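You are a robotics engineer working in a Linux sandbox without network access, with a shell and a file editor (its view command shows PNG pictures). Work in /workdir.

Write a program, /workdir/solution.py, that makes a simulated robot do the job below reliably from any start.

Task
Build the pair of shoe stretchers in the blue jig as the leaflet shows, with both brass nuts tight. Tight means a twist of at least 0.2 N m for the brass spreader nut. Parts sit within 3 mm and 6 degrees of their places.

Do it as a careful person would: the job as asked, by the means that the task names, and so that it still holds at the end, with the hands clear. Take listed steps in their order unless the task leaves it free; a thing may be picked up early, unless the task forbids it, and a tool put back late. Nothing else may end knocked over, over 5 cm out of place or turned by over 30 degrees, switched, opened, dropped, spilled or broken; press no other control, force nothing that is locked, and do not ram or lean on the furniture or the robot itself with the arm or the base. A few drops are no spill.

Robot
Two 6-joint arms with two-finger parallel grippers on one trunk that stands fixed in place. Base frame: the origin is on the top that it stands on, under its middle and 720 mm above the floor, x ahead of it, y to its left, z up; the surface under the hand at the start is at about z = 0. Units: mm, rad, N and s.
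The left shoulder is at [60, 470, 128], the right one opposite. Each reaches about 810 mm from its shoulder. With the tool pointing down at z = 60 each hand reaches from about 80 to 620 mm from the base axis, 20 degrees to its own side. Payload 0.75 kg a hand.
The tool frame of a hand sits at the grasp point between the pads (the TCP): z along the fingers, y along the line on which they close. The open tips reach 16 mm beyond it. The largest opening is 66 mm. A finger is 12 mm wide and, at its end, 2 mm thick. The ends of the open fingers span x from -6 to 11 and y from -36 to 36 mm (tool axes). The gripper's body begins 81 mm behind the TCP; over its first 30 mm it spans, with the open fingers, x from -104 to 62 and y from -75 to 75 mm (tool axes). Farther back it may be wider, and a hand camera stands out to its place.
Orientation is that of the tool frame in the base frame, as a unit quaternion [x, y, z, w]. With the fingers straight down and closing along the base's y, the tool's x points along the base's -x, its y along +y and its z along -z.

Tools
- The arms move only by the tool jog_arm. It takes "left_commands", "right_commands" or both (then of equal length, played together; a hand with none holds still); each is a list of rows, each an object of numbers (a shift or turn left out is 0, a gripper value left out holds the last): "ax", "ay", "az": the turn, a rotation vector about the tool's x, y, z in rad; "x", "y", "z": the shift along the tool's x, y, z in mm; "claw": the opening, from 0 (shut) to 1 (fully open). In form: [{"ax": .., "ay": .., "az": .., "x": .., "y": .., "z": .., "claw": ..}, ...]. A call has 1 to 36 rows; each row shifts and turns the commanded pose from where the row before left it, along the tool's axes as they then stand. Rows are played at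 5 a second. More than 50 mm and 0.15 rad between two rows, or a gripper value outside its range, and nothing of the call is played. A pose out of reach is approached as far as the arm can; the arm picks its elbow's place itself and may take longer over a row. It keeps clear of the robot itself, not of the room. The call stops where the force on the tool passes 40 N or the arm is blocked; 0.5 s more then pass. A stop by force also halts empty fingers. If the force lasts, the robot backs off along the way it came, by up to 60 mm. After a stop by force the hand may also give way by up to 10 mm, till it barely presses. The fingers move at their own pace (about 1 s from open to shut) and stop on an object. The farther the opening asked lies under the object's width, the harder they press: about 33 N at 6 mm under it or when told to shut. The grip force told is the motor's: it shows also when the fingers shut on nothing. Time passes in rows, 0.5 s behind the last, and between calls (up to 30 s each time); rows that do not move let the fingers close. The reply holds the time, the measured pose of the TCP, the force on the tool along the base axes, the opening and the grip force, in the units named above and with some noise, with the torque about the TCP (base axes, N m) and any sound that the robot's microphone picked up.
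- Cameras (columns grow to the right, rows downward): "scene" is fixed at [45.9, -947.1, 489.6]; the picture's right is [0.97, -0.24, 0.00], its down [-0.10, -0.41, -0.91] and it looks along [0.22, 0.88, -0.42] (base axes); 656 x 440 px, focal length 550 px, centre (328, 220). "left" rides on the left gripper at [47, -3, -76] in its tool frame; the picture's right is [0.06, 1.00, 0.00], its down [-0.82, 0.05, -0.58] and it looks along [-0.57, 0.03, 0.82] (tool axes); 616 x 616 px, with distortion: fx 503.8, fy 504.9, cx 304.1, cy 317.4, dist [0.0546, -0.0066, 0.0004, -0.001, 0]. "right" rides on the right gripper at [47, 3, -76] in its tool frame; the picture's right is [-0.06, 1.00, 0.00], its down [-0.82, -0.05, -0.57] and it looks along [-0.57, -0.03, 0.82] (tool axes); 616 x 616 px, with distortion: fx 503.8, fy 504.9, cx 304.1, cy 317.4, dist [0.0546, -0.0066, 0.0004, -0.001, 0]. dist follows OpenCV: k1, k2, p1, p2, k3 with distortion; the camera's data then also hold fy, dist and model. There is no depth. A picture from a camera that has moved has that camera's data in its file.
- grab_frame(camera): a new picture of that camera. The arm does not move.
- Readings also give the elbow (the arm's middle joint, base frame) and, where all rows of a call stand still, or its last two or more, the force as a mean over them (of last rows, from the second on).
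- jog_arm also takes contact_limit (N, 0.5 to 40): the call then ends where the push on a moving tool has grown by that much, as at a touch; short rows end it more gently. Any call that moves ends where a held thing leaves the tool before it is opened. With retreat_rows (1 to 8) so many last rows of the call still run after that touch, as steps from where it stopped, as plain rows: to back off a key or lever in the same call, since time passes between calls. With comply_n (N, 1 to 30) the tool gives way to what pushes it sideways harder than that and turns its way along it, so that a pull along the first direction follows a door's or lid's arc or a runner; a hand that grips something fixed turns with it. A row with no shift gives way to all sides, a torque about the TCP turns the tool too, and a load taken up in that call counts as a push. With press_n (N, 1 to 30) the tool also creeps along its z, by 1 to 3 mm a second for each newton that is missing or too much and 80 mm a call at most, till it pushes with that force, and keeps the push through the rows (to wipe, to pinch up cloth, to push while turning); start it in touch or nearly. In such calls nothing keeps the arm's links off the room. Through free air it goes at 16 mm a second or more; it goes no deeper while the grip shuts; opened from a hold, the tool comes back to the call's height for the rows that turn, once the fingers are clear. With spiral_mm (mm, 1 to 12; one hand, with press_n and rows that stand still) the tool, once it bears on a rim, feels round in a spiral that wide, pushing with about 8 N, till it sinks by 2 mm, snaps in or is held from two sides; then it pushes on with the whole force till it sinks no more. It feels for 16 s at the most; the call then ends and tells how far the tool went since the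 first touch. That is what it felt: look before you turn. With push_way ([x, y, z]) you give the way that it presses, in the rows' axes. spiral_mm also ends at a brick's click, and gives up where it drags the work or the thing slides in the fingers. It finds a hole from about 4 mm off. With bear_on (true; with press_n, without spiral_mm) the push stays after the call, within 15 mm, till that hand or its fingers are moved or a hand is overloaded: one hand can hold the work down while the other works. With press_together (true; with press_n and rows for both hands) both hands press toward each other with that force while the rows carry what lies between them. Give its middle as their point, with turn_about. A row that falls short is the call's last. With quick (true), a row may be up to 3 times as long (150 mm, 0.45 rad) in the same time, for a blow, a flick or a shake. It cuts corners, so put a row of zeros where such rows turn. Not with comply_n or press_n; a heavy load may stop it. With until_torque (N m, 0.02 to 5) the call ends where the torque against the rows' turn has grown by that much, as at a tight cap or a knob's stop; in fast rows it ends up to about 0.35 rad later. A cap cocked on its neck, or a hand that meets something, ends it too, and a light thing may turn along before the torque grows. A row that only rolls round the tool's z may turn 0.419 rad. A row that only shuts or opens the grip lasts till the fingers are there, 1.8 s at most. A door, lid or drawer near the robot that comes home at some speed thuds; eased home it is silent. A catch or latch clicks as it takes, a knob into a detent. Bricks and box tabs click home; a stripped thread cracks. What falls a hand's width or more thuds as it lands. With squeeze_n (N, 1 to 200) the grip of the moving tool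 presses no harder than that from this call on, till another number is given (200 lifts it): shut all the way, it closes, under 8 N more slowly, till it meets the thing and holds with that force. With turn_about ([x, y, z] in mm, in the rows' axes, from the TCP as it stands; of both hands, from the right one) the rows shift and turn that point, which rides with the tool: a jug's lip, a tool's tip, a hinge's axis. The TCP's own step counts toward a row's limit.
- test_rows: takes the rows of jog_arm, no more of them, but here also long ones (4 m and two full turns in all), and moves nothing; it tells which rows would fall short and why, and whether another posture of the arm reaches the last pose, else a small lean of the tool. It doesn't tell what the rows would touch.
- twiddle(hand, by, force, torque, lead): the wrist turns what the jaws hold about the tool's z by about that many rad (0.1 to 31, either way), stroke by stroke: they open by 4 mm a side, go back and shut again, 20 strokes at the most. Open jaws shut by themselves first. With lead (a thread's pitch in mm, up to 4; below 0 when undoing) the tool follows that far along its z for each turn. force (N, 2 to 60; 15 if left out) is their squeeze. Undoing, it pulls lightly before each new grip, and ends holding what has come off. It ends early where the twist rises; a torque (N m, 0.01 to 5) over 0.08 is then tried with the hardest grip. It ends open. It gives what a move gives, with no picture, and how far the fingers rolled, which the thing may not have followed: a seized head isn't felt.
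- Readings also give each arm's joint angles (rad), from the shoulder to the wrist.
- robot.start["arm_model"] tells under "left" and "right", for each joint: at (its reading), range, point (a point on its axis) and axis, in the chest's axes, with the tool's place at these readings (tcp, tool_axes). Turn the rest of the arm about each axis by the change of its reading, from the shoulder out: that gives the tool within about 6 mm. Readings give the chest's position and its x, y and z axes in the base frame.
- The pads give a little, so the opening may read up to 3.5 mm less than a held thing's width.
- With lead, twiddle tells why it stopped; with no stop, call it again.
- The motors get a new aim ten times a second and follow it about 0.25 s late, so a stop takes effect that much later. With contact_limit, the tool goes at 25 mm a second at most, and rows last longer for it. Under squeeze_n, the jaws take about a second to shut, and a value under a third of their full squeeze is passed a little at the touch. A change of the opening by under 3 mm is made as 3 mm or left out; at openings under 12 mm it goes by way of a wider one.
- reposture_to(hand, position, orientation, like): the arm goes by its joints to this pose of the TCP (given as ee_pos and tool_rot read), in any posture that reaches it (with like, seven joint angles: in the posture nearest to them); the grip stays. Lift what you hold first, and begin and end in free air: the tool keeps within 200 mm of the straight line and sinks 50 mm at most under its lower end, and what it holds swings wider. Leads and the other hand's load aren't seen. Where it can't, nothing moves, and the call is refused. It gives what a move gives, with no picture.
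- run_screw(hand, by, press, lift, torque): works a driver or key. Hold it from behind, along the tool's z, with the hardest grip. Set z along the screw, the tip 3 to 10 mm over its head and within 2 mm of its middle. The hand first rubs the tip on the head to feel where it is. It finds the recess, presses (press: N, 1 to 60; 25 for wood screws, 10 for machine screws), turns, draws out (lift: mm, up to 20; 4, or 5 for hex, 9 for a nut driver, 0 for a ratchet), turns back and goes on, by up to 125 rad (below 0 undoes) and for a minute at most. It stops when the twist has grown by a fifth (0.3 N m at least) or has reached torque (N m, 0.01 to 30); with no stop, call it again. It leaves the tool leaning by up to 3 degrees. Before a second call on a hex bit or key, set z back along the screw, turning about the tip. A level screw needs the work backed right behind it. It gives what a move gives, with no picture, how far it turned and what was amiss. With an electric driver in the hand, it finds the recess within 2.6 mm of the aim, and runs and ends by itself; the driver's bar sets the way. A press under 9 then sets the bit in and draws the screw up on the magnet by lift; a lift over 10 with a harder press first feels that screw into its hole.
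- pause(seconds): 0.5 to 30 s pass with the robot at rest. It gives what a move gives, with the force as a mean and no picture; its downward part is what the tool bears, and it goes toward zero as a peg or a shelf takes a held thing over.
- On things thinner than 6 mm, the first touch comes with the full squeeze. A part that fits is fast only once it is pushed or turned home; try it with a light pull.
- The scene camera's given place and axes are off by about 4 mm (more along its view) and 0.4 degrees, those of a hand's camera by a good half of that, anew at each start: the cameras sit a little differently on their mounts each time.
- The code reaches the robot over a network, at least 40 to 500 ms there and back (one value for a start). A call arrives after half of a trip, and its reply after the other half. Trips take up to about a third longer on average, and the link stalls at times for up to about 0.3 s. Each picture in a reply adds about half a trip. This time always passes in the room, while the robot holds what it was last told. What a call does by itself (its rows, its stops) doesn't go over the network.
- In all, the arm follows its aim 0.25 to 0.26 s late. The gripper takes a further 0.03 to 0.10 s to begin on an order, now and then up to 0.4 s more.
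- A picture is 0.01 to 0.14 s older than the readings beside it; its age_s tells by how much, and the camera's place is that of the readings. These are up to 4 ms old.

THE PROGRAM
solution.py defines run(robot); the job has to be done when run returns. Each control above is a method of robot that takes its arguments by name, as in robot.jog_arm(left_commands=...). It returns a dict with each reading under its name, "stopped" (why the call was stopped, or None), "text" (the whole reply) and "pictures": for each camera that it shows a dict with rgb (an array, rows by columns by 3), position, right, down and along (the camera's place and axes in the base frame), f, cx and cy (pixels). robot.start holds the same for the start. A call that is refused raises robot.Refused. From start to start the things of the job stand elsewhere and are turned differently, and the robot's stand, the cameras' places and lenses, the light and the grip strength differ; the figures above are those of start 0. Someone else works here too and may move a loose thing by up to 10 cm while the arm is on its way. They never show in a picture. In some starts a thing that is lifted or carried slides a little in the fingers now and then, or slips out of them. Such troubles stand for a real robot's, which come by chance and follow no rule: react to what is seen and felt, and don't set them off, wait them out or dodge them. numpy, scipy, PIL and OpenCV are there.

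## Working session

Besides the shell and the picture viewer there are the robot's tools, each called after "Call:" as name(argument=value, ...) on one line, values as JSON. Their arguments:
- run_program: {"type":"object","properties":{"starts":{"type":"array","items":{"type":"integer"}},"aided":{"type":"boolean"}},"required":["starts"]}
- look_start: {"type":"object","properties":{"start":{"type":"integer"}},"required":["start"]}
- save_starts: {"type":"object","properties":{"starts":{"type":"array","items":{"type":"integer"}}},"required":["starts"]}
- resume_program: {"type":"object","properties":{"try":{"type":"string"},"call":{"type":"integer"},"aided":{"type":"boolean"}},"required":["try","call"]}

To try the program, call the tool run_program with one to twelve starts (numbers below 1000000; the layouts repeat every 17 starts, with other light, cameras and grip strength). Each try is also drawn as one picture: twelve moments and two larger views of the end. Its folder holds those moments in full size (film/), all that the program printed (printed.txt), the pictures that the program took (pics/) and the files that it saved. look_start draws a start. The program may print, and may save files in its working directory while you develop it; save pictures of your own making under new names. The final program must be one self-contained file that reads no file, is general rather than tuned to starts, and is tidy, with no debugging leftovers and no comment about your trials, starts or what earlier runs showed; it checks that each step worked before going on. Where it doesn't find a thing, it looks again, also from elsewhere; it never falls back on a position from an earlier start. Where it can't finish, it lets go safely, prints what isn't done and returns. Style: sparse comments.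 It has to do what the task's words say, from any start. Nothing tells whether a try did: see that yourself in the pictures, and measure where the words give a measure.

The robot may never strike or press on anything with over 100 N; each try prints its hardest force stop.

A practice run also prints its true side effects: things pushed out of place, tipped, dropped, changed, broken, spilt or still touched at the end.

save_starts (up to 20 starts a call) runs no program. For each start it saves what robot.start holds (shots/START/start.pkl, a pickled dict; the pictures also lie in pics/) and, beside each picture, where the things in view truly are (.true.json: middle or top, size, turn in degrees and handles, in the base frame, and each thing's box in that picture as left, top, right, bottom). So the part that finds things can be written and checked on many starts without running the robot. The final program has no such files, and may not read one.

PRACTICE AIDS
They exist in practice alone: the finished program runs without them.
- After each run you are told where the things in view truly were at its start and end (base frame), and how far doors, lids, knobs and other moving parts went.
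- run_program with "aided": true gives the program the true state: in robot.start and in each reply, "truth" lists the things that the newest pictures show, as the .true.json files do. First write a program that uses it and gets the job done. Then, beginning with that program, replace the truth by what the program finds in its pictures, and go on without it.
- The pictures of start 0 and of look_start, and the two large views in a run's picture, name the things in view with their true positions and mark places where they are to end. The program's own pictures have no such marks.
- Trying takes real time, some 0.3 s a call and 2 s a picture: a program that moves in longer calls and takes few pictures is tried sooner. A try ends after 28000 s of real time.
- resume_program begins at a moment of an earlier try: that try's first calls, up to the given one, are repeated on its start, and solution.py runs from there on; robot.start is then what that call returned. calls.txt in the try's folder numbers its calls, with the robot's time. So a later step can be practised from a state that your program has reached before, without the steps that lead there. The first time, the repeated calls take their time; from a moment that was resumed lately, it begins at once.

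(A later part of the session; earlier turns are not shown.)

```bash
cd /workdir/my; sed -n 331,600p src/h_job.py; cat devrun.py off.py
```

```text
        view, steady = self.look_at_load(arm)
        if steady or part.misses >= 5:
            target = arm.tool(view.q) @ inv(view.tool) @ move.pose @ inv(part.pose)
            arm.settle(shift(z=9) @ target, Z, apply(part.pose, part.shape.middle[None]), 2, tries=2)
            arm.lower(shift(z=-1) @ target)
            LOG('put', arm.tool()[:3, 3] - target[:3, 3])
            pose, score = self.refit(part, [self.release(arm, move, move.pose)], LEVEL)
            LOG('rests', round(score, 2), apart(part.kind, pose, part.pose))
            if score > part.kind.fair:
                part.pose = pose
                self.unsure.pop()
        self.failures.pop()

    def line_up(self, arm, station, move):
        """Hold the part just over its seat. Gives the tool's pose with the part home, or None if the part has slid."""
        part, kind = arm.load, arm.load.kind.base
        twin, hover = inv(self.goal(kind, station)) @ move.pose, kind.entry + 4
        marks = np.array([hole for hole, _, _ in kind.shape.holes[1::2]]
                         or ([(10, 0, 0), (196, 0, 0)] if kind is SPINE else [apply(inv(twin), np.zeros(3))]), float)
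        dither = shift(*0.55 * np.clip(part.misses - 1, 0, 2) * np.cos(2.4 * part.misses + np.array([0, np.pi / 2])))
        self.travel(arm, arm.solve(shift(z=hover + 22) @ move.pose @ inv(part.pose))[0] + 0.04 * ARCH)
        for attempt in range(4):
            view, steady = self.look_at_load(arm)
            if not steady:
                return None
            if kind is not SPINE:
                self.track_spine(station, view, 0.5 if attempt else 0.9)
            goal = dither @ self.goal(kind, station) @ twin
            miss = apply(view.tool @ part.pose, marks) - apply(shift(z=hover) @ goal, marks)
            target = arm.tool(view.q) @ inv(view.tool) @ goal @ inv(part.pose)
            LOG('miss', miss.ravel(), 'slack', arm.tool(view.q)[:3, 3] - view.tool[:3, 3])
            if attempt == 3 or attempt and norm(miss[:, :2]).max() < 0.9 and np.ptp(miss[:, 2]) < 2:
                return target
            arm.settle(shift(z=hover) @ target, Z, apply(part.pose, marks), 0.7)

    def insert(self, arm, station, move):
        part, kind = arm.load, arm.load.kind.base
        target = self.line_up(arm, station, move)
        if target is None:
            return
        entered = max(kind.entry - 7, -2)
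        height = arm.lower(shift(z=entered) @ target) + entered
        LOG('down', arm.tool()[:3, 3] - target[:3, 3])
        if height > kind.entry - (1.3 if kind is SPINE else 2.5):
            part.misses += 1
            LOG('BLOCKED')
            if part.misses == 5:
                self.unsure.append(move.pose[:3, 3])
            return arm.glide(shift(z=kind.entry + 26) @ target, 5)
        if kind not in (SPINE, NUT):
            arm.lower(shift(z=-0.5) @ target)
            LOG('home', arm.tool()[:3, 3] - target[:3, 3])
        view = self.release(arm, move, shift(z=LEAD_IN * (kind is NUT)) @ move.pose)
        (pose, score), (free, better) = (self.refit(part, [view], prior) for prior in (SEATED, ON_PINS))
        LOG('SET', kind.name, station, round(score, 2), round(better, 2), log6(inv(part.pose) @ pose)[:3], log6(inv(part.pose) @ free) * [1, 1, 1, 57, 57, 57])
        if score > max(FAIR, better - 0.05) and not part.kind.riders:
            part.pose = pose
            if self.accept(part, station) and kind is not SPINE:
                self.track_spine(station, view, 0.7)
                self.unsure.pop()

    # the nut

    def find_nut(self, arm, nut):
        """Where the arm reads the middle of a nut on its stud. Its height is known from the turns made."""
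        view = self.snap(arm)
        self.track_spine(nut.station, view, 0.8)
        pose, score = self.refit(nut, [view], ON_STUD)
        LOG('nut', round(score, 2), round(self.rise(nut, nut.station), 1), (pose - nut.pose)[:3, 3])
        if score < NUT.fair - 0.07 or norm((pose - nut.pose)[:3, 3]) > 2.5:
            raise Trouble('the nut is not where it should be')
        return apply(arm.tool(view.q) @ inv(view.tool), (nut.place + apply(pose, nut.shape.middle)) / 2)

    def straddle(self, arm, nut, aside):
        """Close the fingers on a nut, this far along the tool's x. Tells whether their tips are clear of the wedge."""
        target = make(self.find_nut(arm, nut) + (FINGERTIP - 1) * Z, arm.tool(arm.aim)[:3, :3]) @ shift(-aside)
        deepest = -1.6 - max(self.rise(nut, nut.station) - PITCH, 0)
        arm.grip(ROUND_NUT)
        for tolerance in (1.3, 1.6, 1.9, 2.2, 2.6):
            arm.settle(shift(z=12) @ target, Z, np.zeros((1, 3)), 1.1, 5, 3)
            arm.creep(target, 2.6)
            miss = (arm.tool() - target)[:3, 3]
            LOG('round nut', miss)
            if norm(miss[:2]) < tolerance and deepest < miss[2] < 2.8:
                break
        else:
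            raise Trouble('the hand does not come to rest round the nut')
        arm.grip(0)
        LOG('straddle', (arm.tool() - target)[:3, 3], arm.over(target) + 5 + self.rise(nut, nut.station), arm.opening)
        if arm.opening < 22.5:
            raise Trouble('the grip on the nut has failed')
        return arm.opening < 27.5 and arm.over(target) > deepest - 1

    def stroke(self, arm, nut, idle, reach):
        """Turn the nut by an angle, or till it stops the fingers or they begin to slip. Gives the angle and the twist."""
        arm.glide(shift(z=-np.clip(self.rise(nut, nut.station), 0, PITCH)) @ arm.tool(arm.aim), gain=0)
        start, narrowest, twists, turned = arm.tool()[:2, 3], arm.opening, [], 0
        while turned < reach - 0.05:
            firm = len(twists) < 2 or max(twists) > 0.15 or twists[-1] > 0.09
            step = min(0.1 if firm else 0.2 if self.rise(nut, nut.station) < 0.15 else 0.4, reach - turned)
            arm.roll(step)
            nut.pose = shift(z=-np.clip(self.rise(nut, nut.station), 0, PITCH * step / (2 * np.pi))) @ nut.pose
            twists.append(arm.twist - idle)
            turned, narrowest, wander = turned + step, min(narrowest, arm.opening), norm(arm.tool()[:2, 3] - start)
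            slipping = max(twists) > 0.17 and (twists[-1] < max(twists) - 0.07 or arm.opening > narrowest + 0.45)
            LOG('twist', round(step, 2), round(twists[-1], 2), 0, arm.opening, (arm.tool()[:2, 3] - start).round(1))
            if twists[-1] > TIGHT or sum(twist > 0.17 for twist in twists) > 5 or slipping or wander > 3 or arm.opening < 22.5:
                break
        return turned, max(twists)

    def tighten(self, nut):
        """Run a nut down its stud, stroke by stroke, till a fresh grip also finds it tight."""
        arm, idle, stops = self.arms[nut.station < 0], [], []
        q = arm.solve(make(nut.place + 55 * Z) @ turn(Z, degrees(0, 350, 10)) @ DOWN)[0]
        self.unsure.append(nut.place)
        self.use(arm)
        self.travel(arm, q[np.abs(q[:, 5] - arm.side * ROLL_LIMIT).argmin()], MAX_OPENING)
        for strokes in range(18):
            arm.roll(-arm.room_to_roll(-1) - 0.1, MAX_OPENING)
            arm.roll(0.1)
            idle.append(arm.twist)
            if self.straddle(arm, nut, PAD_MIDDLE if stops else 0):
                turned, twist = self.stroke(arm, nut, np.median(idle + [0.09]), 1.1 if stops else arm.room_to_roll(1))
                stops = (stops if turned < 1 else []) + [twist] * bool(twist > SNUG)
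            arm.relax()
            arm.grip(ROUND_NUT)
            arm.withdraw(36, gain=0)
            nut.tight = len(stops) > 1 and max(stops) > TIGHT - 0.02 or len(stops) > 3
            if nut.tight:
                LOG('NUT', strokes, self.rise(nut, nut.station), stops, idle)
                return
        raise Trouble('the nut does not get tight')

    # the order of work

    def choose(self, parts, goals, station, holder=None):
        """The part that is easiest to take to the goals, and its first move. Tight grips are the last resort."""
        for least_gap in (1.2, -1, -4):
            options = []
            for part in parts:
                try:
                    move = plan(self, part, goals, holder, least_gap)
                    on_jig = ground(part.place) == JIG_TOP
                    options.append((move.cost - station * part.place[1] / 100 - 20 * on_jig, part, move))
                except Trouble as trouble:
                    LOG(trouble, least_gap)
            if options:
                return min(options, key=lambda option: option[0])[1:]
        if not holder:
            self.unsure += [part.place for part in parts]
        raise Trouble(f'no grip takes the {parts[0].kind.name} to its place')

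    def advance(self, kind, station):
        self.lump()
        obstacles, goals = self.obstacles(kind, station), self.goal(kind, station) @ kind.twins
        for arm in self.arms:
            if arm.load:
                wanted = arm.load.kind.base is kind and not obstacles and not self.seated(kind, station)
                move = self.choose([arm.load], goals if wanted else None, station, arm)[1]
                return self.insert(arm, station, move) if move.final else self.put_down(arm, move)
        loose = [part for part in self.parts if part.kind.base is kind and not part.station]
        if not loose and not self.seated(kind, station):
            return self.search()
        if obstacles:
            wanted = [part.kind.base for part in obstacles] == [kind]
            return self.pick(*self.choose(obstacles, goals if wanted else None, station))
        if self.seated(kind, station):
            return self.tighten(self.seated(kind, station))
        self.pick(*self.choose(loose, goals, station))

    def recover(self):
        """Get the hands clear after a step has gone wrong, and note where to look."""
        for arm in self.arms:
            arm.call('pause', seconds=0.5)
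            dropped = arm.dropped
            if dropped:
                self.unsure.append(np.r_[apply(arm.tool() @ arm.load.pose, arm.load.shape.middle)[:2], JIG_TOP])
                arm.load = None
            elif arm.load and arm.tool()[2, 3] < 150:
                self.unsure.append(np.r_[arm.tool()[:2, 3], JIG_TOP])
            if dropped or norm(arm.lag) > 12 or self.clearance(arm.tool(), arm.opening, arm.load) < (29 if arm.load else 12):
                arm.relax()
                if not arm.load and arm.opening > 5:
                    arm.grip(arm.opening + 8)
                arm.withdraw(45)
            if arm.load:
                arm.load.misses += 1
                self.look_at_load(arm)

    def step(self):
        """Do the next thing that is needed. Tells whether there was one."""
        strangers = [arm for arm in self.arms if not arm.calibrated]
        if strangers:
            self.learn_arm(strangers[0])
        elif not self.searches:
            self.furnish()
            self.search()
        elif self.unsure and not any(arm.load for arm in self.arms):
            place = self.unsure[-1]
            self.unsure = [other for other in self.unsure if norm(other - place) > 45]
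            self.examine(place)
        elif self.undone():
            self.inspected = False
            self.advance(*self.undone()[0])
        elif not self.inspected:
            self.inspected, self.unsure = True, [np.array([-20, y, 45]) for y in (-STATION, STATION)]
        else:
            return False
        return True

    def work(self):
        """Go on till all is done, or till many steps in a row have brought it no further."""
        shaken, left, idle = False, len(STEPS), 0
        while idle < 45 and self.searches < 8:
            try:
                if shaken:
                    shaken = False
                    self.recover()
                elif not self.step():
                    return
            except (Trouble, np.linalg.LinAlgError) as trouble:
                LOG('TROUBLE', trouble)
                shaken, idle = True, idle + 1
            left, idle = min(left, len(self.undone())), 0 if len(self.undone()) < left else idle + 1

    def let_go(self, arm):
        """Set down what a hand holds, on a free spot or else right where it is."""
        try:
            arm.load.misses = 5
            self.put_down(arm, self.choose([arm.load], None, 0, arm)[1])
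        except Trouble:
            load, arm.load = arm.load, None
            if load:
                arm.lower(shift(z=-hover(load.shape, arm.tool() @ load.pose)) @ arm.tool(arm.aim))
            arm.grip(MAX_OPENING)
            arm.withdraw()

    def finish(self):
        """Take the hands clear, and tell what is not done."""
        for arm in self.arms:
            with contextlib.suppress(Trouble):
                if arm.load:
                    self.let_go(arm)
            with contextlib.suppress(Trouble):
                self.park(arm)
        for kind, station in self.undone():
            state = 'tight' if self.seated(kind, station) else 'in place'
            print(f'Not done: the {kind.name} of the {"left" if station > 0 else "right"} stretcher is not {state}.')
        LOG('DONE', [(kind.name, station) for kind, station in self.undone()])


def run(robot):
    job = Job(robot)
    try:
        job.work()
    finally:
        job.finish()
import sys; sys.path.insert(0,'/workdir/my')
from dev import *
import sol
from sol import *
LIMIT=dict(t=1500,trouble=4)
import copyreg
def kind_by(n): return [k for k in KINDS if k.name==n][0]
def mkpart(k,d):
    p=Part(k,None); p.__dict__.update(d); return p
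copyreg.pickle(Kind,lambda k:(laden_spine,(k.riders,)) if k.riders else (kind_by,(k.name,)))
copyreg.pickle(Part,lambda p:(mkpart,(p.kind,{k:v for k,v in p.__dict__.items() if k not in('kind','shape')})))
def save(job):
    os.makedirs('ck',exist_ok=True); r=job.arms[0].robot; f=[a.first for a in job.arms]; jr=job.__dict__.pop('robot',None)
    for a in job.arms: a.robot=None; a.first={**a.first,'rgb':None}; a.mat_tones=[np.vstack(a.mat_tones)[::3]] if len(a.mat_tones)>10**9 else a.mat_tones
    pickle.dump(job,open(f"ck/{STATE['n']}.pkl",'wb'))
    for a,x in zip(job.arms,f): a.robot=r; a.first=x
    if jr: job.robot=jr
def restore(path,robot):
    job=pickle.load(open(path,'rb')); job.robot=robot
    for a in job.arms: a.robot=robot; a.first['rgb']=np.zeros((616,616,3),np.uint8)
    return job
def stop(why):
    LIMIT['over']=True; Job.finish=lambda self:None; raise End(why)
def hook():
    adv=Job.advance
    def a2(self,kind,station):
        save(self); log('--',kind.name,station); return adv(self,kind,station)
    Job.advance=a2
    n=[0]
    def lg(*a):
        log(*a)
        if LIMIT.get('over'): return
        if a[0] in('TROUBLE','BLOCKED'):
            n[0]+=1
            if n[0]>=LIMIT['trouble']: stop('too many troubles')
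        if STATE['time']>LIMIT['t']: stop('time')
    sol.LOG=lg
    os.makedirs('ov',exist_ok=True)
    snap=Cell.snap
    def s2(self,arm):
        flush(); v=snap(self,arm); last[:]=[self,v,STATE['pic'],[]]
        return v
    last=[]
    def flush():
        if last and last[3]:
            im=draw(last[1],last[3][-3:]); cv2.imwrite(f'ov/{last[2]}.jpg',im)
        last[:]=[]
    rf=sol.refine
    def r2(kind,pose,views,*a,**k):
        out=rf(kind,pose,views,*a,**k)
        if last and len(views)==1 and views[0] is last[1]:
            last[3][:]=[i for i in last[3] if i[0] is not kind.shape]+[(kind.shape,out[0])]
        return out
    sol.refine=r2; Cell.snap=s2
    return flush
def run(robot,**limit):
    LIMIT.update(limit)
    robot=Recorder(robot) if not isinstance(robot,Player) else robot
    flush=hook()
    try: sol.run(robot)
    except End as e: log('END',e); print('END',e)
    except Exception: log(traceback.format_exc()); print(traceback.format_exc()[-600:])
    flush(); log('cpu',time.process_time())
# offline helpers
from dev import *
import sol, devrun, glob
from sol import *
def load(run,call):
    ck=max(int(os.path.basename(p)[:-4]) for p in glob.glob(f'/workdir/runs/{run}/ck/*.pkl') if int(os.path.basename(p)[:-4])<=call)
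    job=devrun.restore(f'/workdir/runs/{run}/ck/{ck}.pkl',None)
    return modern(job,run,ck)
_t={}
def modern(job,run,ck):
    if hasattr(job.arms[0],'mounts'): return job
    t=_t.get(run) or tape(f'/workdir/runs/{run}'); _t[run]=t
    for arm in job.arms:
        arm.sightings=[(make(arm.shoulder)@forward(q,arm.side)@arm.mount,c,w) for q,c,w in arm.sightings]
        keep=arm.q,arm.opening,arm.twist; arm.mounts=[]
        for n,k,d in t[:ck]:
            if not d.get('pictures'): last=d
            elif arm.name in d['pictures']:
                arm.read(last); arm.mounts.append(log6(inv(make(arm.shoulder)@forward(arm.q,arm.side))@camera_pose(d['pictures'][arm.name])))
        arm.q,arm.opening,arm.twist=keep; arm.mount=exp6(np.median(arm.mounts,0))
        told,c,w=arm.sightings.pop(); arm.learn(told,c,np.linalg.inv(np.linalg.inv(w)-VIEW_NOISE))
        arm.offset=np.zeros(6); arm.sent=forward(arm.command,arm.side)
    for p in job.parts+[a.load for a in job.arms if a.load]: p.taken=p.pose; p.stud_offset=np.zeros(3)
    return job
class Stub:
    'ideal arms; pictures come from a list'
    class Refused(Exception): pass
    def __init__(s,job,run,pics=()):
        s.job,s.run,s.pics=job,run,list(pics); s.pose={a.name:forward(a.q,a.side) for a in job.arms}; s.open={a.name:a.opening for a in job.arms}; s.rows=0
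        for a in job.arms: a.robot=s; a.restart()
    def reply(s):
        r=dict(stopped=None,text='')
        for a in s.job.arms:
            P=s.pose[a.name]; r.update({a.name+'_ee_pos':P[:3,3]+a.shoulder,a.name+'_joint angles':np.insert(inverse(P,a.side),2,0),a.name+'_gripper_width':s.open[a.name],a.name+'_moment':np.zeros(3)})
        return r
    def pause(s,**k): return s.reply()
    def jog_arm(s,**k):
        for n in ('left','right'):
            for row in k.get(n+'_commands',()):
                t=np.array([row.get(x,0) for x in('x','y','z','ax','ay','az')],float); assert norm(t[:3])<=50 and (norm(t[3:])<=.15 or not t[:5].any()),t
                s.pose[n]=s.pose[n]@exp6(t); s.rows+=1
                if 'claw' in row: s.open[n]=max(row['claw']*66,24.4)
        return s.reply()
    def grab_frame(s,camera):
        pic=s.pics.pop(0); t=_t.get(s.run) or tape(f'/workdir/runs/{s.run}'); _t[s.run]=t
        for n,k,d in t:
            if not d.get('pictures'): last=d
            elif d['pictures'].get(camera,{}).get('rgb')==pic:
                s.job.arms[camera=='right'].read(last)
                return dict(pictures={camera:{**d['pictures'][camera],'rgb':cv2.imread(f'/workdir/runs/{s.run}/tp/{pic}.png')[:,:,::-1].copy()}})

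def getview(job,run,pic,cal=True):
    t=_t.setdefault(run,None) or tape(f'/workdir/runs/{run}'); _t[run]=t
    last=None
    for n,k,d in t:
        if d.get('pictures'):
            for c,p in d['pictures'].items():
                if p['rgb']==pic:
                    arm=job.arms[c=='right']; arm.read(last)
                    v=View(arm,{**p,'rgb':cv2.imread(f'/workdir/runs/{run}/tp/{pic}.png')[:,:,::-1].copy()})
                    if cal: calibrate(v,job.blockers()+([(arm.load.shape,v.tool@arm.load.pose)] if arm.load else []))
                    return v
        else: last=d
def zoom(view,items,box=None,k=3,resid=True):
    im=cv2.resize(view.image[:,:,::-1],None,fx=k,fy=k,interpolation=cv2.INTER_CUBIC)
    for (sh,T),c in zip(items,((0,255,0),(0,0,255),(255,255,0),(255,0,255))*5):
        for p in view.outline(sh,T,step=2.5)[1]: cv2.circle(im,tuple(int(round(v*k+(k-1)/2)) for v in p),1,c,-1)
    im=im[::-1,::-1]
    if box: im=im[box[1]*k:box[3]*k,box[0]*k:box[2]*k]
    return np.ascontiguousarray(im)
def upgrade(job):
    for k,v in dict(failures=[],counted=12,searches=1,unsure=[],inspected=False).items(): job.__dict__.setdefault(k,v)
    for a in job.arms: a.__dict__.setdefault('width',0)
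    for p in job.parts+[a.load for a in job.arms if a.load]:
        for k,v in dict(looks=0,misses=0,tight=False).items(): p.__dict__.setdefault(k,v)
    return job
```

```bash
cd /workdir/my; cat t34.py; echo ------; cat t36.py; echo ------; cat ed.py build.sh seg.sh; echo -----; cat dev.py
```

```text
from off import *
sol.LOG=lambda *a: print(*a)
job=load('021_start28',270)
part=[p for p in job.parts if p.kind is LEFT_TOE and not p.station][0]
print(part.pose)
grips,widths,dis=part.kind.grips
c=strain(job,part.pose[None],grips)[0]
print(len(grips),np.isfinite(c).sum(1))
T=part.pose@grips
up=(T[:,2,2]<-0.55)&(np.abs(T[:,2,1])<0.62); print(up.sum(),[ (w,(up&(widths==w)).sum(), np.abs(T[widths==w][:,2,1]).min().round(2)) for w in np.unique(widths)])
for w in np.unique(widths):
    ok=np.nonzero(np.isfinite(c).any(0)&(widths==w))[0]
    r=[grip_room(job,part,part.pose,grips[g],w)[0] for g in ok[::3]]
    print(w,len(ok),np.sort(r)[::-1][:8])
print([(s[2,:3].round(2),round(t,2)) for s,t in part.kind.stances])
sp,sc=rests(job,part); print(len(sp))
cc=strain(job,sp,grips); print(np.isfinite(cc).any(0).sum(1), [(w,np.isfinite(cc[:,:,widths==w]).any((0,1)).sum(),(np.isfinite(cc[:,:,widths==w]).any((0))&np.isfinite(c[:,widths==w])).sum()) for w in np.unique(widths)])
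job=load('021_start18',313); arm=job.arms[1]; part=arm.load; print(part.pose,part.misses)
print(hand_distance(apply(part.pose,part.shape.surface),arm.width+6))
------
from off import *
job=load('021_start26',143); job.arms[0].load=None
allv=[getview(job,'021_start26',p) for p in (59,60,61,62,63,64)]
bl=job.blockers(); rnd=np.random.default_rng(0); ims=[]
for views,place in ((allv[:3],np.array([82.,111,18])),(allv[3:],np.array([-61.,127,18]))):
    for v in views: v.cover(bl,job.furniture)
    t=time.time()
    g=guesses(SPINE,place,views,make(rotation=(turn(Z,degrees(0,355,5))@SPINE.stances[0][0])[:,:3,:3]),[0.],4)
    print([ (round(s),p[:3,3].round(),round(heading(p)*57)) for s,p in g],time.time()-t)
    rate=Coverage(SPINE,views,place)
    ax=shift(103,0,15)
    seeds=np.concatenate([p@ax@turn(Z,f)@turn(X,degrees(0,340,20))@inv(ax) for _,p in g[:3] for f in (0,np.pi)])
    seeds[:,2,3]-=hover(SPINE.shape,seeds)
    sc,ps=climb(SPINE,rate,seeds,rnd); print(time.time()-t)
    for s,p in distinct(SPINE,sc,ps,4,8):
        q,r=refine(SPINE,p,views,bl,stiffness(8,8,5,.2,.2,.3),(5,5,3,2.5)); print(round(s),p[2,:3],round(r,2),apply(q,SPINE.shape.middle),q[2,:3],hover(SPINE.shape,q))
    print(time.time()-t)
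print('--- in hand')
for run,call,pic in (('021_start18',309,100),('021_start18',309,101),('021_start33',300,100),('021_start19',125,53),('021_start19',108,49),('021_start25',110,49)):
    job=load(run,call); v=getview(job,run,pic); arm=v.arm; part=arm.load
    if part is None: print('no load',run); continue
    v.cover((),Shape()); t=time.time()
    pivot,known=v.tool@shift(PAD_MIDDLE,0,10),v.tool@part.taken
    rate=Coverage(part.kind,[v],pivot[:3,3])
    a,x,z=np.mgrid[-.9:.91:.06,-12:12.1:2,-12:12.1:2].reshape(3,-1)
    poses=pivot@make(np.c_[x,0*x,z])@turn(Y,a)@inv(pivot)@known
    sc=rate(poses); print(run,pic,part.kind.name,'%.1fs'%(time.time()-t),'at known',rate(known[None]))
    out=[]
    for s,p in distinct(part.kind,sc,poses,12,4):
        q,r=refine(part.kind,p,[v],(),IN_HAND,(14,9,6,4,3),pivot); out.append((r,q))
        print('  ',round(s),(log6(inv(pivot)@p@inv(known)@pivot)*[1,1,1,57,57,57])[[0,2,4]],round(r,2),(log6(inv(pivot)@q@inv(known)@pivot)*[1,1,1,57,57,57]))
    print(time.time()-t); ims.append(draw(v,[(part.shape,max(out,key=lambda o:o[0])[1])]))
grid(ims,3,'o.png')
------
import glob
def sub(old,new,count=1):
    hits=[p for p in sorted(glob.glob('/workdir/my/src/*.py')) if old in open(p).read()]
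    assert len(hits)==1, (hits,old[:80])
    s=open(hits[0]).read(); assert count==0 or s.count(old)==count,(s.count(old),old[:80]); open(hits[0],'w').write(s.replace(old,new))
def between(a,b,new):
    hits=[p for p in sorted(glob.glob('/workdir/my/src/*.py')) if a in open(p).read()]
    assert len(hits)==1,(hits,a)
    s=open(hits[0]).read(); assert s.count(a)==1,a; i=s.index(a); j=s.index(b,i+len(a)) if b else len(s); open(hits[0],'w').write(s[:i]+new+s[j:])
#!/bin/bash
cd /workdir/my; cat src/[a-z]_*.py > sol.py
#!/bin/bash
# seg.sh run from to [exclude]
grep -E "^\[" /workdir/runs/$1/log.txt | awk -F'[][ ]' -v a=$2 -v b=$3 '$2>=a && $2<=b' | grep -Ev "\] (${4:-cedar|steel|black|brass|arrived})" | sed 's/  */ /g; s/np.float64//g; s/\[ /[/g; s/ \]/]/g; s/(the readings.*//' | cut -c1-${W:-150}
-----
# development wrapper: logs every call, keeps replies for offline replay
import os, sys, time, pickle, traceback
os.environ.setdefault('OPENBLAS_NUM_THREADS','1')
import numpy as np, cv2
np.set_printoptions(precision=2,suppress=True,linewidth=200)
LOGFILE='log.txt'
STATE=dict(n=0,pic=-1,time=0)
def log(*a):
    with open(LOGFILE,'a') as f: print(f"[{STATE['n']} p{STATE['pic']} t{STATE['time']:.0f}]",*a,file=f)
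class Recorder:
    def __init__(s,robot):
        s.robot=robot; s.start=robot.start; s.Refused=robot.Refused; s.f=open('tape.pkl','wb'); os.makedirs('tp',exist_ok=True)
    def __getattr__(s,name):
        def call(**kw):
            r=getattr(s.robot,name)(**kw); STATE['n']+=1; STATE['time']=r.get('time',STATE['time'])
            d=dict(r)
            if d.get('pictures'):
                d['pictures']={}
                for k,p in r['pictures'].items():
                    STATE['pic']+=1; cv2.imwrite(f"tp/{STATE['pic']}.png",p['rgb'][:,:,::-1],[cv2.IMWRITE_PNG_COMPRESSION,1]); d['pictures'][k]={**p,'rgb':STATE['pic']}
            pickle.dump((name,kw,d),s.f); s.f.flush()
            if r.get('stopped'): log('STOPPED',name,r['stopped'])
            return r
        return call
class End(BaseException): pass
def tape(run):
    f=open(f'{run}/tape.pkl','rb'); out=[]
    while True:
        try: out.append(pickle.load(f))
        except EOFError: return out
class Player:
    class Refused(Exception): pass
    def __init__(s,run,until=10**9): s.run=run; s.t=tape(run)[:until]; s.i=0; s.start={}; STATE.update(n=0,pic=-1,time=0)
    def __getattr__(s,name):
        def call(**kw):
            if s.i>=len(s.t): raise End('tape ended')
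            n,k,d=s.t[s.i]; s.i+=1
            if n!=name or set(k)!=set(kw): raise End(f'diverged at {s.i}: {n} {list(k)} vs {name} {list(kw)}')
            d=dict(d); STATE['n']+=1; STATE['time']=d.get('time',STATE['time'])
            if d.get('pictures'):
                d['pictures']={c:{**p,'rgb':cv2.imread(f"{s.run}/tp/{p['rgb']}.png")[:,:,::-1].copy()} for c,p in d['pictures'].items()}; STATE['pic']+=1
            return d
        return call
def draw(view,items=(),mask=True):
    im=view.image[:,:,::-1].copy()
    if mask: im[cv2.morphologyEx(view.free.astype(np.uint8),cv2.MORPH_GRADIENT,np.ones((2,2),np.uint8))>0]=(255,0,255)
    for sh,T in items:
        for p in view.outline(sh,T,step=3)[1]: cv2.circle(im,tuple(int(round(v)) for v in p),0,(0,255,0),-1)
    return np.ascontiguousarray(im[::-1,::-1])
def grid(ims,cols,path,size=None):
    ims=[cv2.resize(i,(size,size),interpolation=cv2.INTER_AREA) if size else i for i in ims]
    while len(ims)%cols: ims.append(np.zeros_like(ims[0]))
    cv2.imwrite(path,np.vstack([np.hstack(ims[i:i+cols]) for i in range(0,len(ims),cols)]))
```

```bash
cd /workdir/runs; for r in 021_start*; do echo "== $r"; grep -E "\] (slid|TROUBLE|BLOCKED)" $r/log.txt | cut -c1-100 | head -14; done; echo; for r in 021_start*; do awk '/\] -- /{k=$5" "$6} /\] plan /{k=$5} /\] load /{print k,$5}' $r/log.txt; done | sort | awk '{a[$1]=a[$1]" "$NF} END{for(k in a) print k, a[k]}' | cut -c1-900
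```

```text
== 021_start18
[287 p94 t577] slid 0 0 0.96
[290 p95 t582] slid 0 0 0.96
[293 p96 t587] slid 0 0 0.96
[311 p100 t618] slid 0 0 0.52
[311 p100 t618] slid 0 -5 0.6
[313 p101 t620] slid 0.55 -5 0.66
[313 p101 t620] TROUBLE no grip takes the heel block to its place
[316 p102 t626] TROUBLE no grip takes the heel block to its place
[319 p103 t633] TROUBLE no grip takes the heel block to its place
[322 p104 t639] TROUBLE no grip takes the heel block to its place
[325 p105 t646] TROUBLE no grip takes the heel block to its place
[328 p106 t653] TROUBLE no grip takes the heel block to its place
[331 p107 t659] TROUBLE no grip takes the heel block to its place
[334 p108 t665] TROUBLE no grip takes the heel block to its place
== 021_start19
[110 p49 t223] slid 0 0 0.66
[127 p53 t253] slid 0 0 0.55
[127 p53 t253] slid 0 5 0.58
[127 p53 t253] slid 0 10 0.63
[169 p65 t322] BLOCKED
[245 p83 t468] TROUBLE the right arm was stopped on its way
[322 p100 t602] TROUBLE the right arm was stopped on its way
[456 p132 t843] slid 0 0 0.83
[484 p139 t888] BLOCKED
[491 p141 t897] BLOCKED
== 021_start22
[230 p79 t456] TROUBLE the right arm finds no free way
[235 p80 t463] TROUBLE the right arm finds no free way
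[807 p157 t1357] TROUBLE the nut is not where it should be
== 021_start25
[111 p49 t218] slid 0 0 0.64
[323 p102 t611] BLOCKED
[384 p118 t719] slid 0 0 0.86
== 021_start26
[144 p58 t325] TROUBLE the left arm was stopped on its way
== 021_start28
[108 p48 t207] TROUBLE the left arm was stopped on its way
[252 p82 t501] TROUBLE the right arm was stopped on its way
[262 p85 t517] TROUBLE no grip takes the left toe half to its place
[270 p88 t535] TROUBLE no grip takes the left toe half to its place
[278 p91 t552] TROUBLE no grip takes the left toe half to its place
[286 p94 t567] TROUBLE no grip takes the left toe half to its place
[294 p97 t580] TROUBLE no grip takes the left toe half to its place
[302 p100 t593] TROUBLE no grip takes the left toe half to its place
[310 p103 t607] TROUBLE no grip takes the left toe half to its place
[318 p106 t620] TROUBLE no grip takes the left toe half to its place
[326 p109 t637] TROUBLE no grip takes the left toe half to its place
[334 p112 t651] TROUBLE no grip takes the left toe half to its place
== 021_start30
[358 p111 t713] BLOCKED
== 021_start31
[119 p54 t306] slid 0 0 0.63
[152 p63 t376] TROUBLE the left arm was stopped on its way
[398 p121 t935] BLOCKED
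[433 p132 t1014] BLOCKED
== 021_start33
[276 p94 t592] BLOCKED
[302 p100 t648] slid 0.9 -5 0.68
[385 p120 t832] BLOCKED

wedge  0.72 0.73 0.75 0.75 0.78 0.78 0.8 0.83 0.83 0.83 0.84 0.85 0.85 0.85 0.85 0.86 0.86 0.86 0.87 0.87 0.87 0.87 0.88 0.88 0.88 0.88 0.88 0.88 0.89 0.89 0.89 0.9 0.9 0.9 0.9 0.9 0.91 0.91 0.91 0.91 0.91 0.91 0.92 0.92 0.92 0.93 0.93 0.93 0.93 0.95
left  0.86 0.86 0.86 0.86 0.86 0.87 0.87 0.87 0.87 0.87 0.88 0.88 0.88 0.88 0.89 0.89 0.89 0.89 0.89 0.89 0.89 0.89 0.89 0.89 0.89 0.89 0.9 0.9 0.9 0.9 0.9 0.9 0.9 0.9 0.9 0.9 0.9 0.91 0.91 0.91 0.91 0.91 0.91 0.91 0.92 0.92 0.92 0.92 0.92 0.92 0.92 0.92 0.93 0.93 0.93 0.93 0.93 0.93 0.93 0.93 0.93 0.94 0.94 0.94 0.94 0.94 0.94 0.94 0.94 0.94 0.94 0.94 0.95 0.95 0.95 0.95 0.95 0.95 0.95 0.95 0.95 0.95 0.95 0.96 0.96 0.96
nut  0.67 0.68 0.68 0.69 0.69 0.69 0.69 0.7 0.7 0.7 0.7 0.7 0.7 0.71 0.71 0.72 0.72 0.72 0.72 0.72 0.72 0.72 0.73 0.73 0.73 0.73 0.73 0.73 0.73 0.73 0.73 0.74 0.74 0.74 0.74 0.74 0.74 0.74 0.74 0.74 0.74 0.75 0.75 0.75 0.76 0.76 0.76 0.77 0.77 0.77 0.78 0.78 0.78 0.78 0.79 0.8
right  0.79 0.84 0.86 0.87 0.87 0.87 0.87 0.88 0.88 0.88 0.89 0.89 0.89 0.89 0.89 0.89 0.89 0.9 0.9 0.9 0.9 0.9 0.9 0.91 0.91 0.91 0.91 0.92 0.92 0.92 0.92 0.92 0.93 0.93 0.93 0.93 0.93 0.93 0.93 0.94 0.94 0.95 0.95 0.95 0.95 0.95 0.95 0.95 0.96 0.96
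spine  0.62 0.63 0.63 0.63 0.64 0.64 0.64 0.64 0.65 0.66 0.66 0.67 0.67 0.67 0.67 0.68 0.68 0.68 0.68 0.68 0.68 0.69 0.69 0.69 0.69 0.69 0.7 0.7 0.7 0.71 0.71 0.71 0.72 0.72 0.72 0.72 0.73 0.73 0.73 0.73 0.73 0.74 0.74 0.74 0.74 0.74 0.74 0.74 0.75 0.75 0.75 0.76 0.76 0.76 0.76 0.76 0.76 0.76 0.77 0.77 0.77 0.77 0.77 0.78 0.78 0.78 0.78 0.78 0.78
heel  0.6 0.66 0.66 0.68 0.83 0.85 0.86 0.86 0.86 0.87 0.87 0.88 0.88 0.88 0.88 0.88 0.88 0.89 0.89 0.89 0.89 0.89 0.9 0.9 0.9 0.91 0.91 0.93 0.93 0.93 0.95 0.95 0.95 0.95 0.95 0.96 0.96 0.96 0.96 0.96 0.96 0.96 0.96 0.96 0.96 0.96 0.96 0.96 0.97 0.97 0.97 0.65 0.65 0.65 0.65 0.65 0.65 0.66 0.66 0.66 0.66 0.66
```

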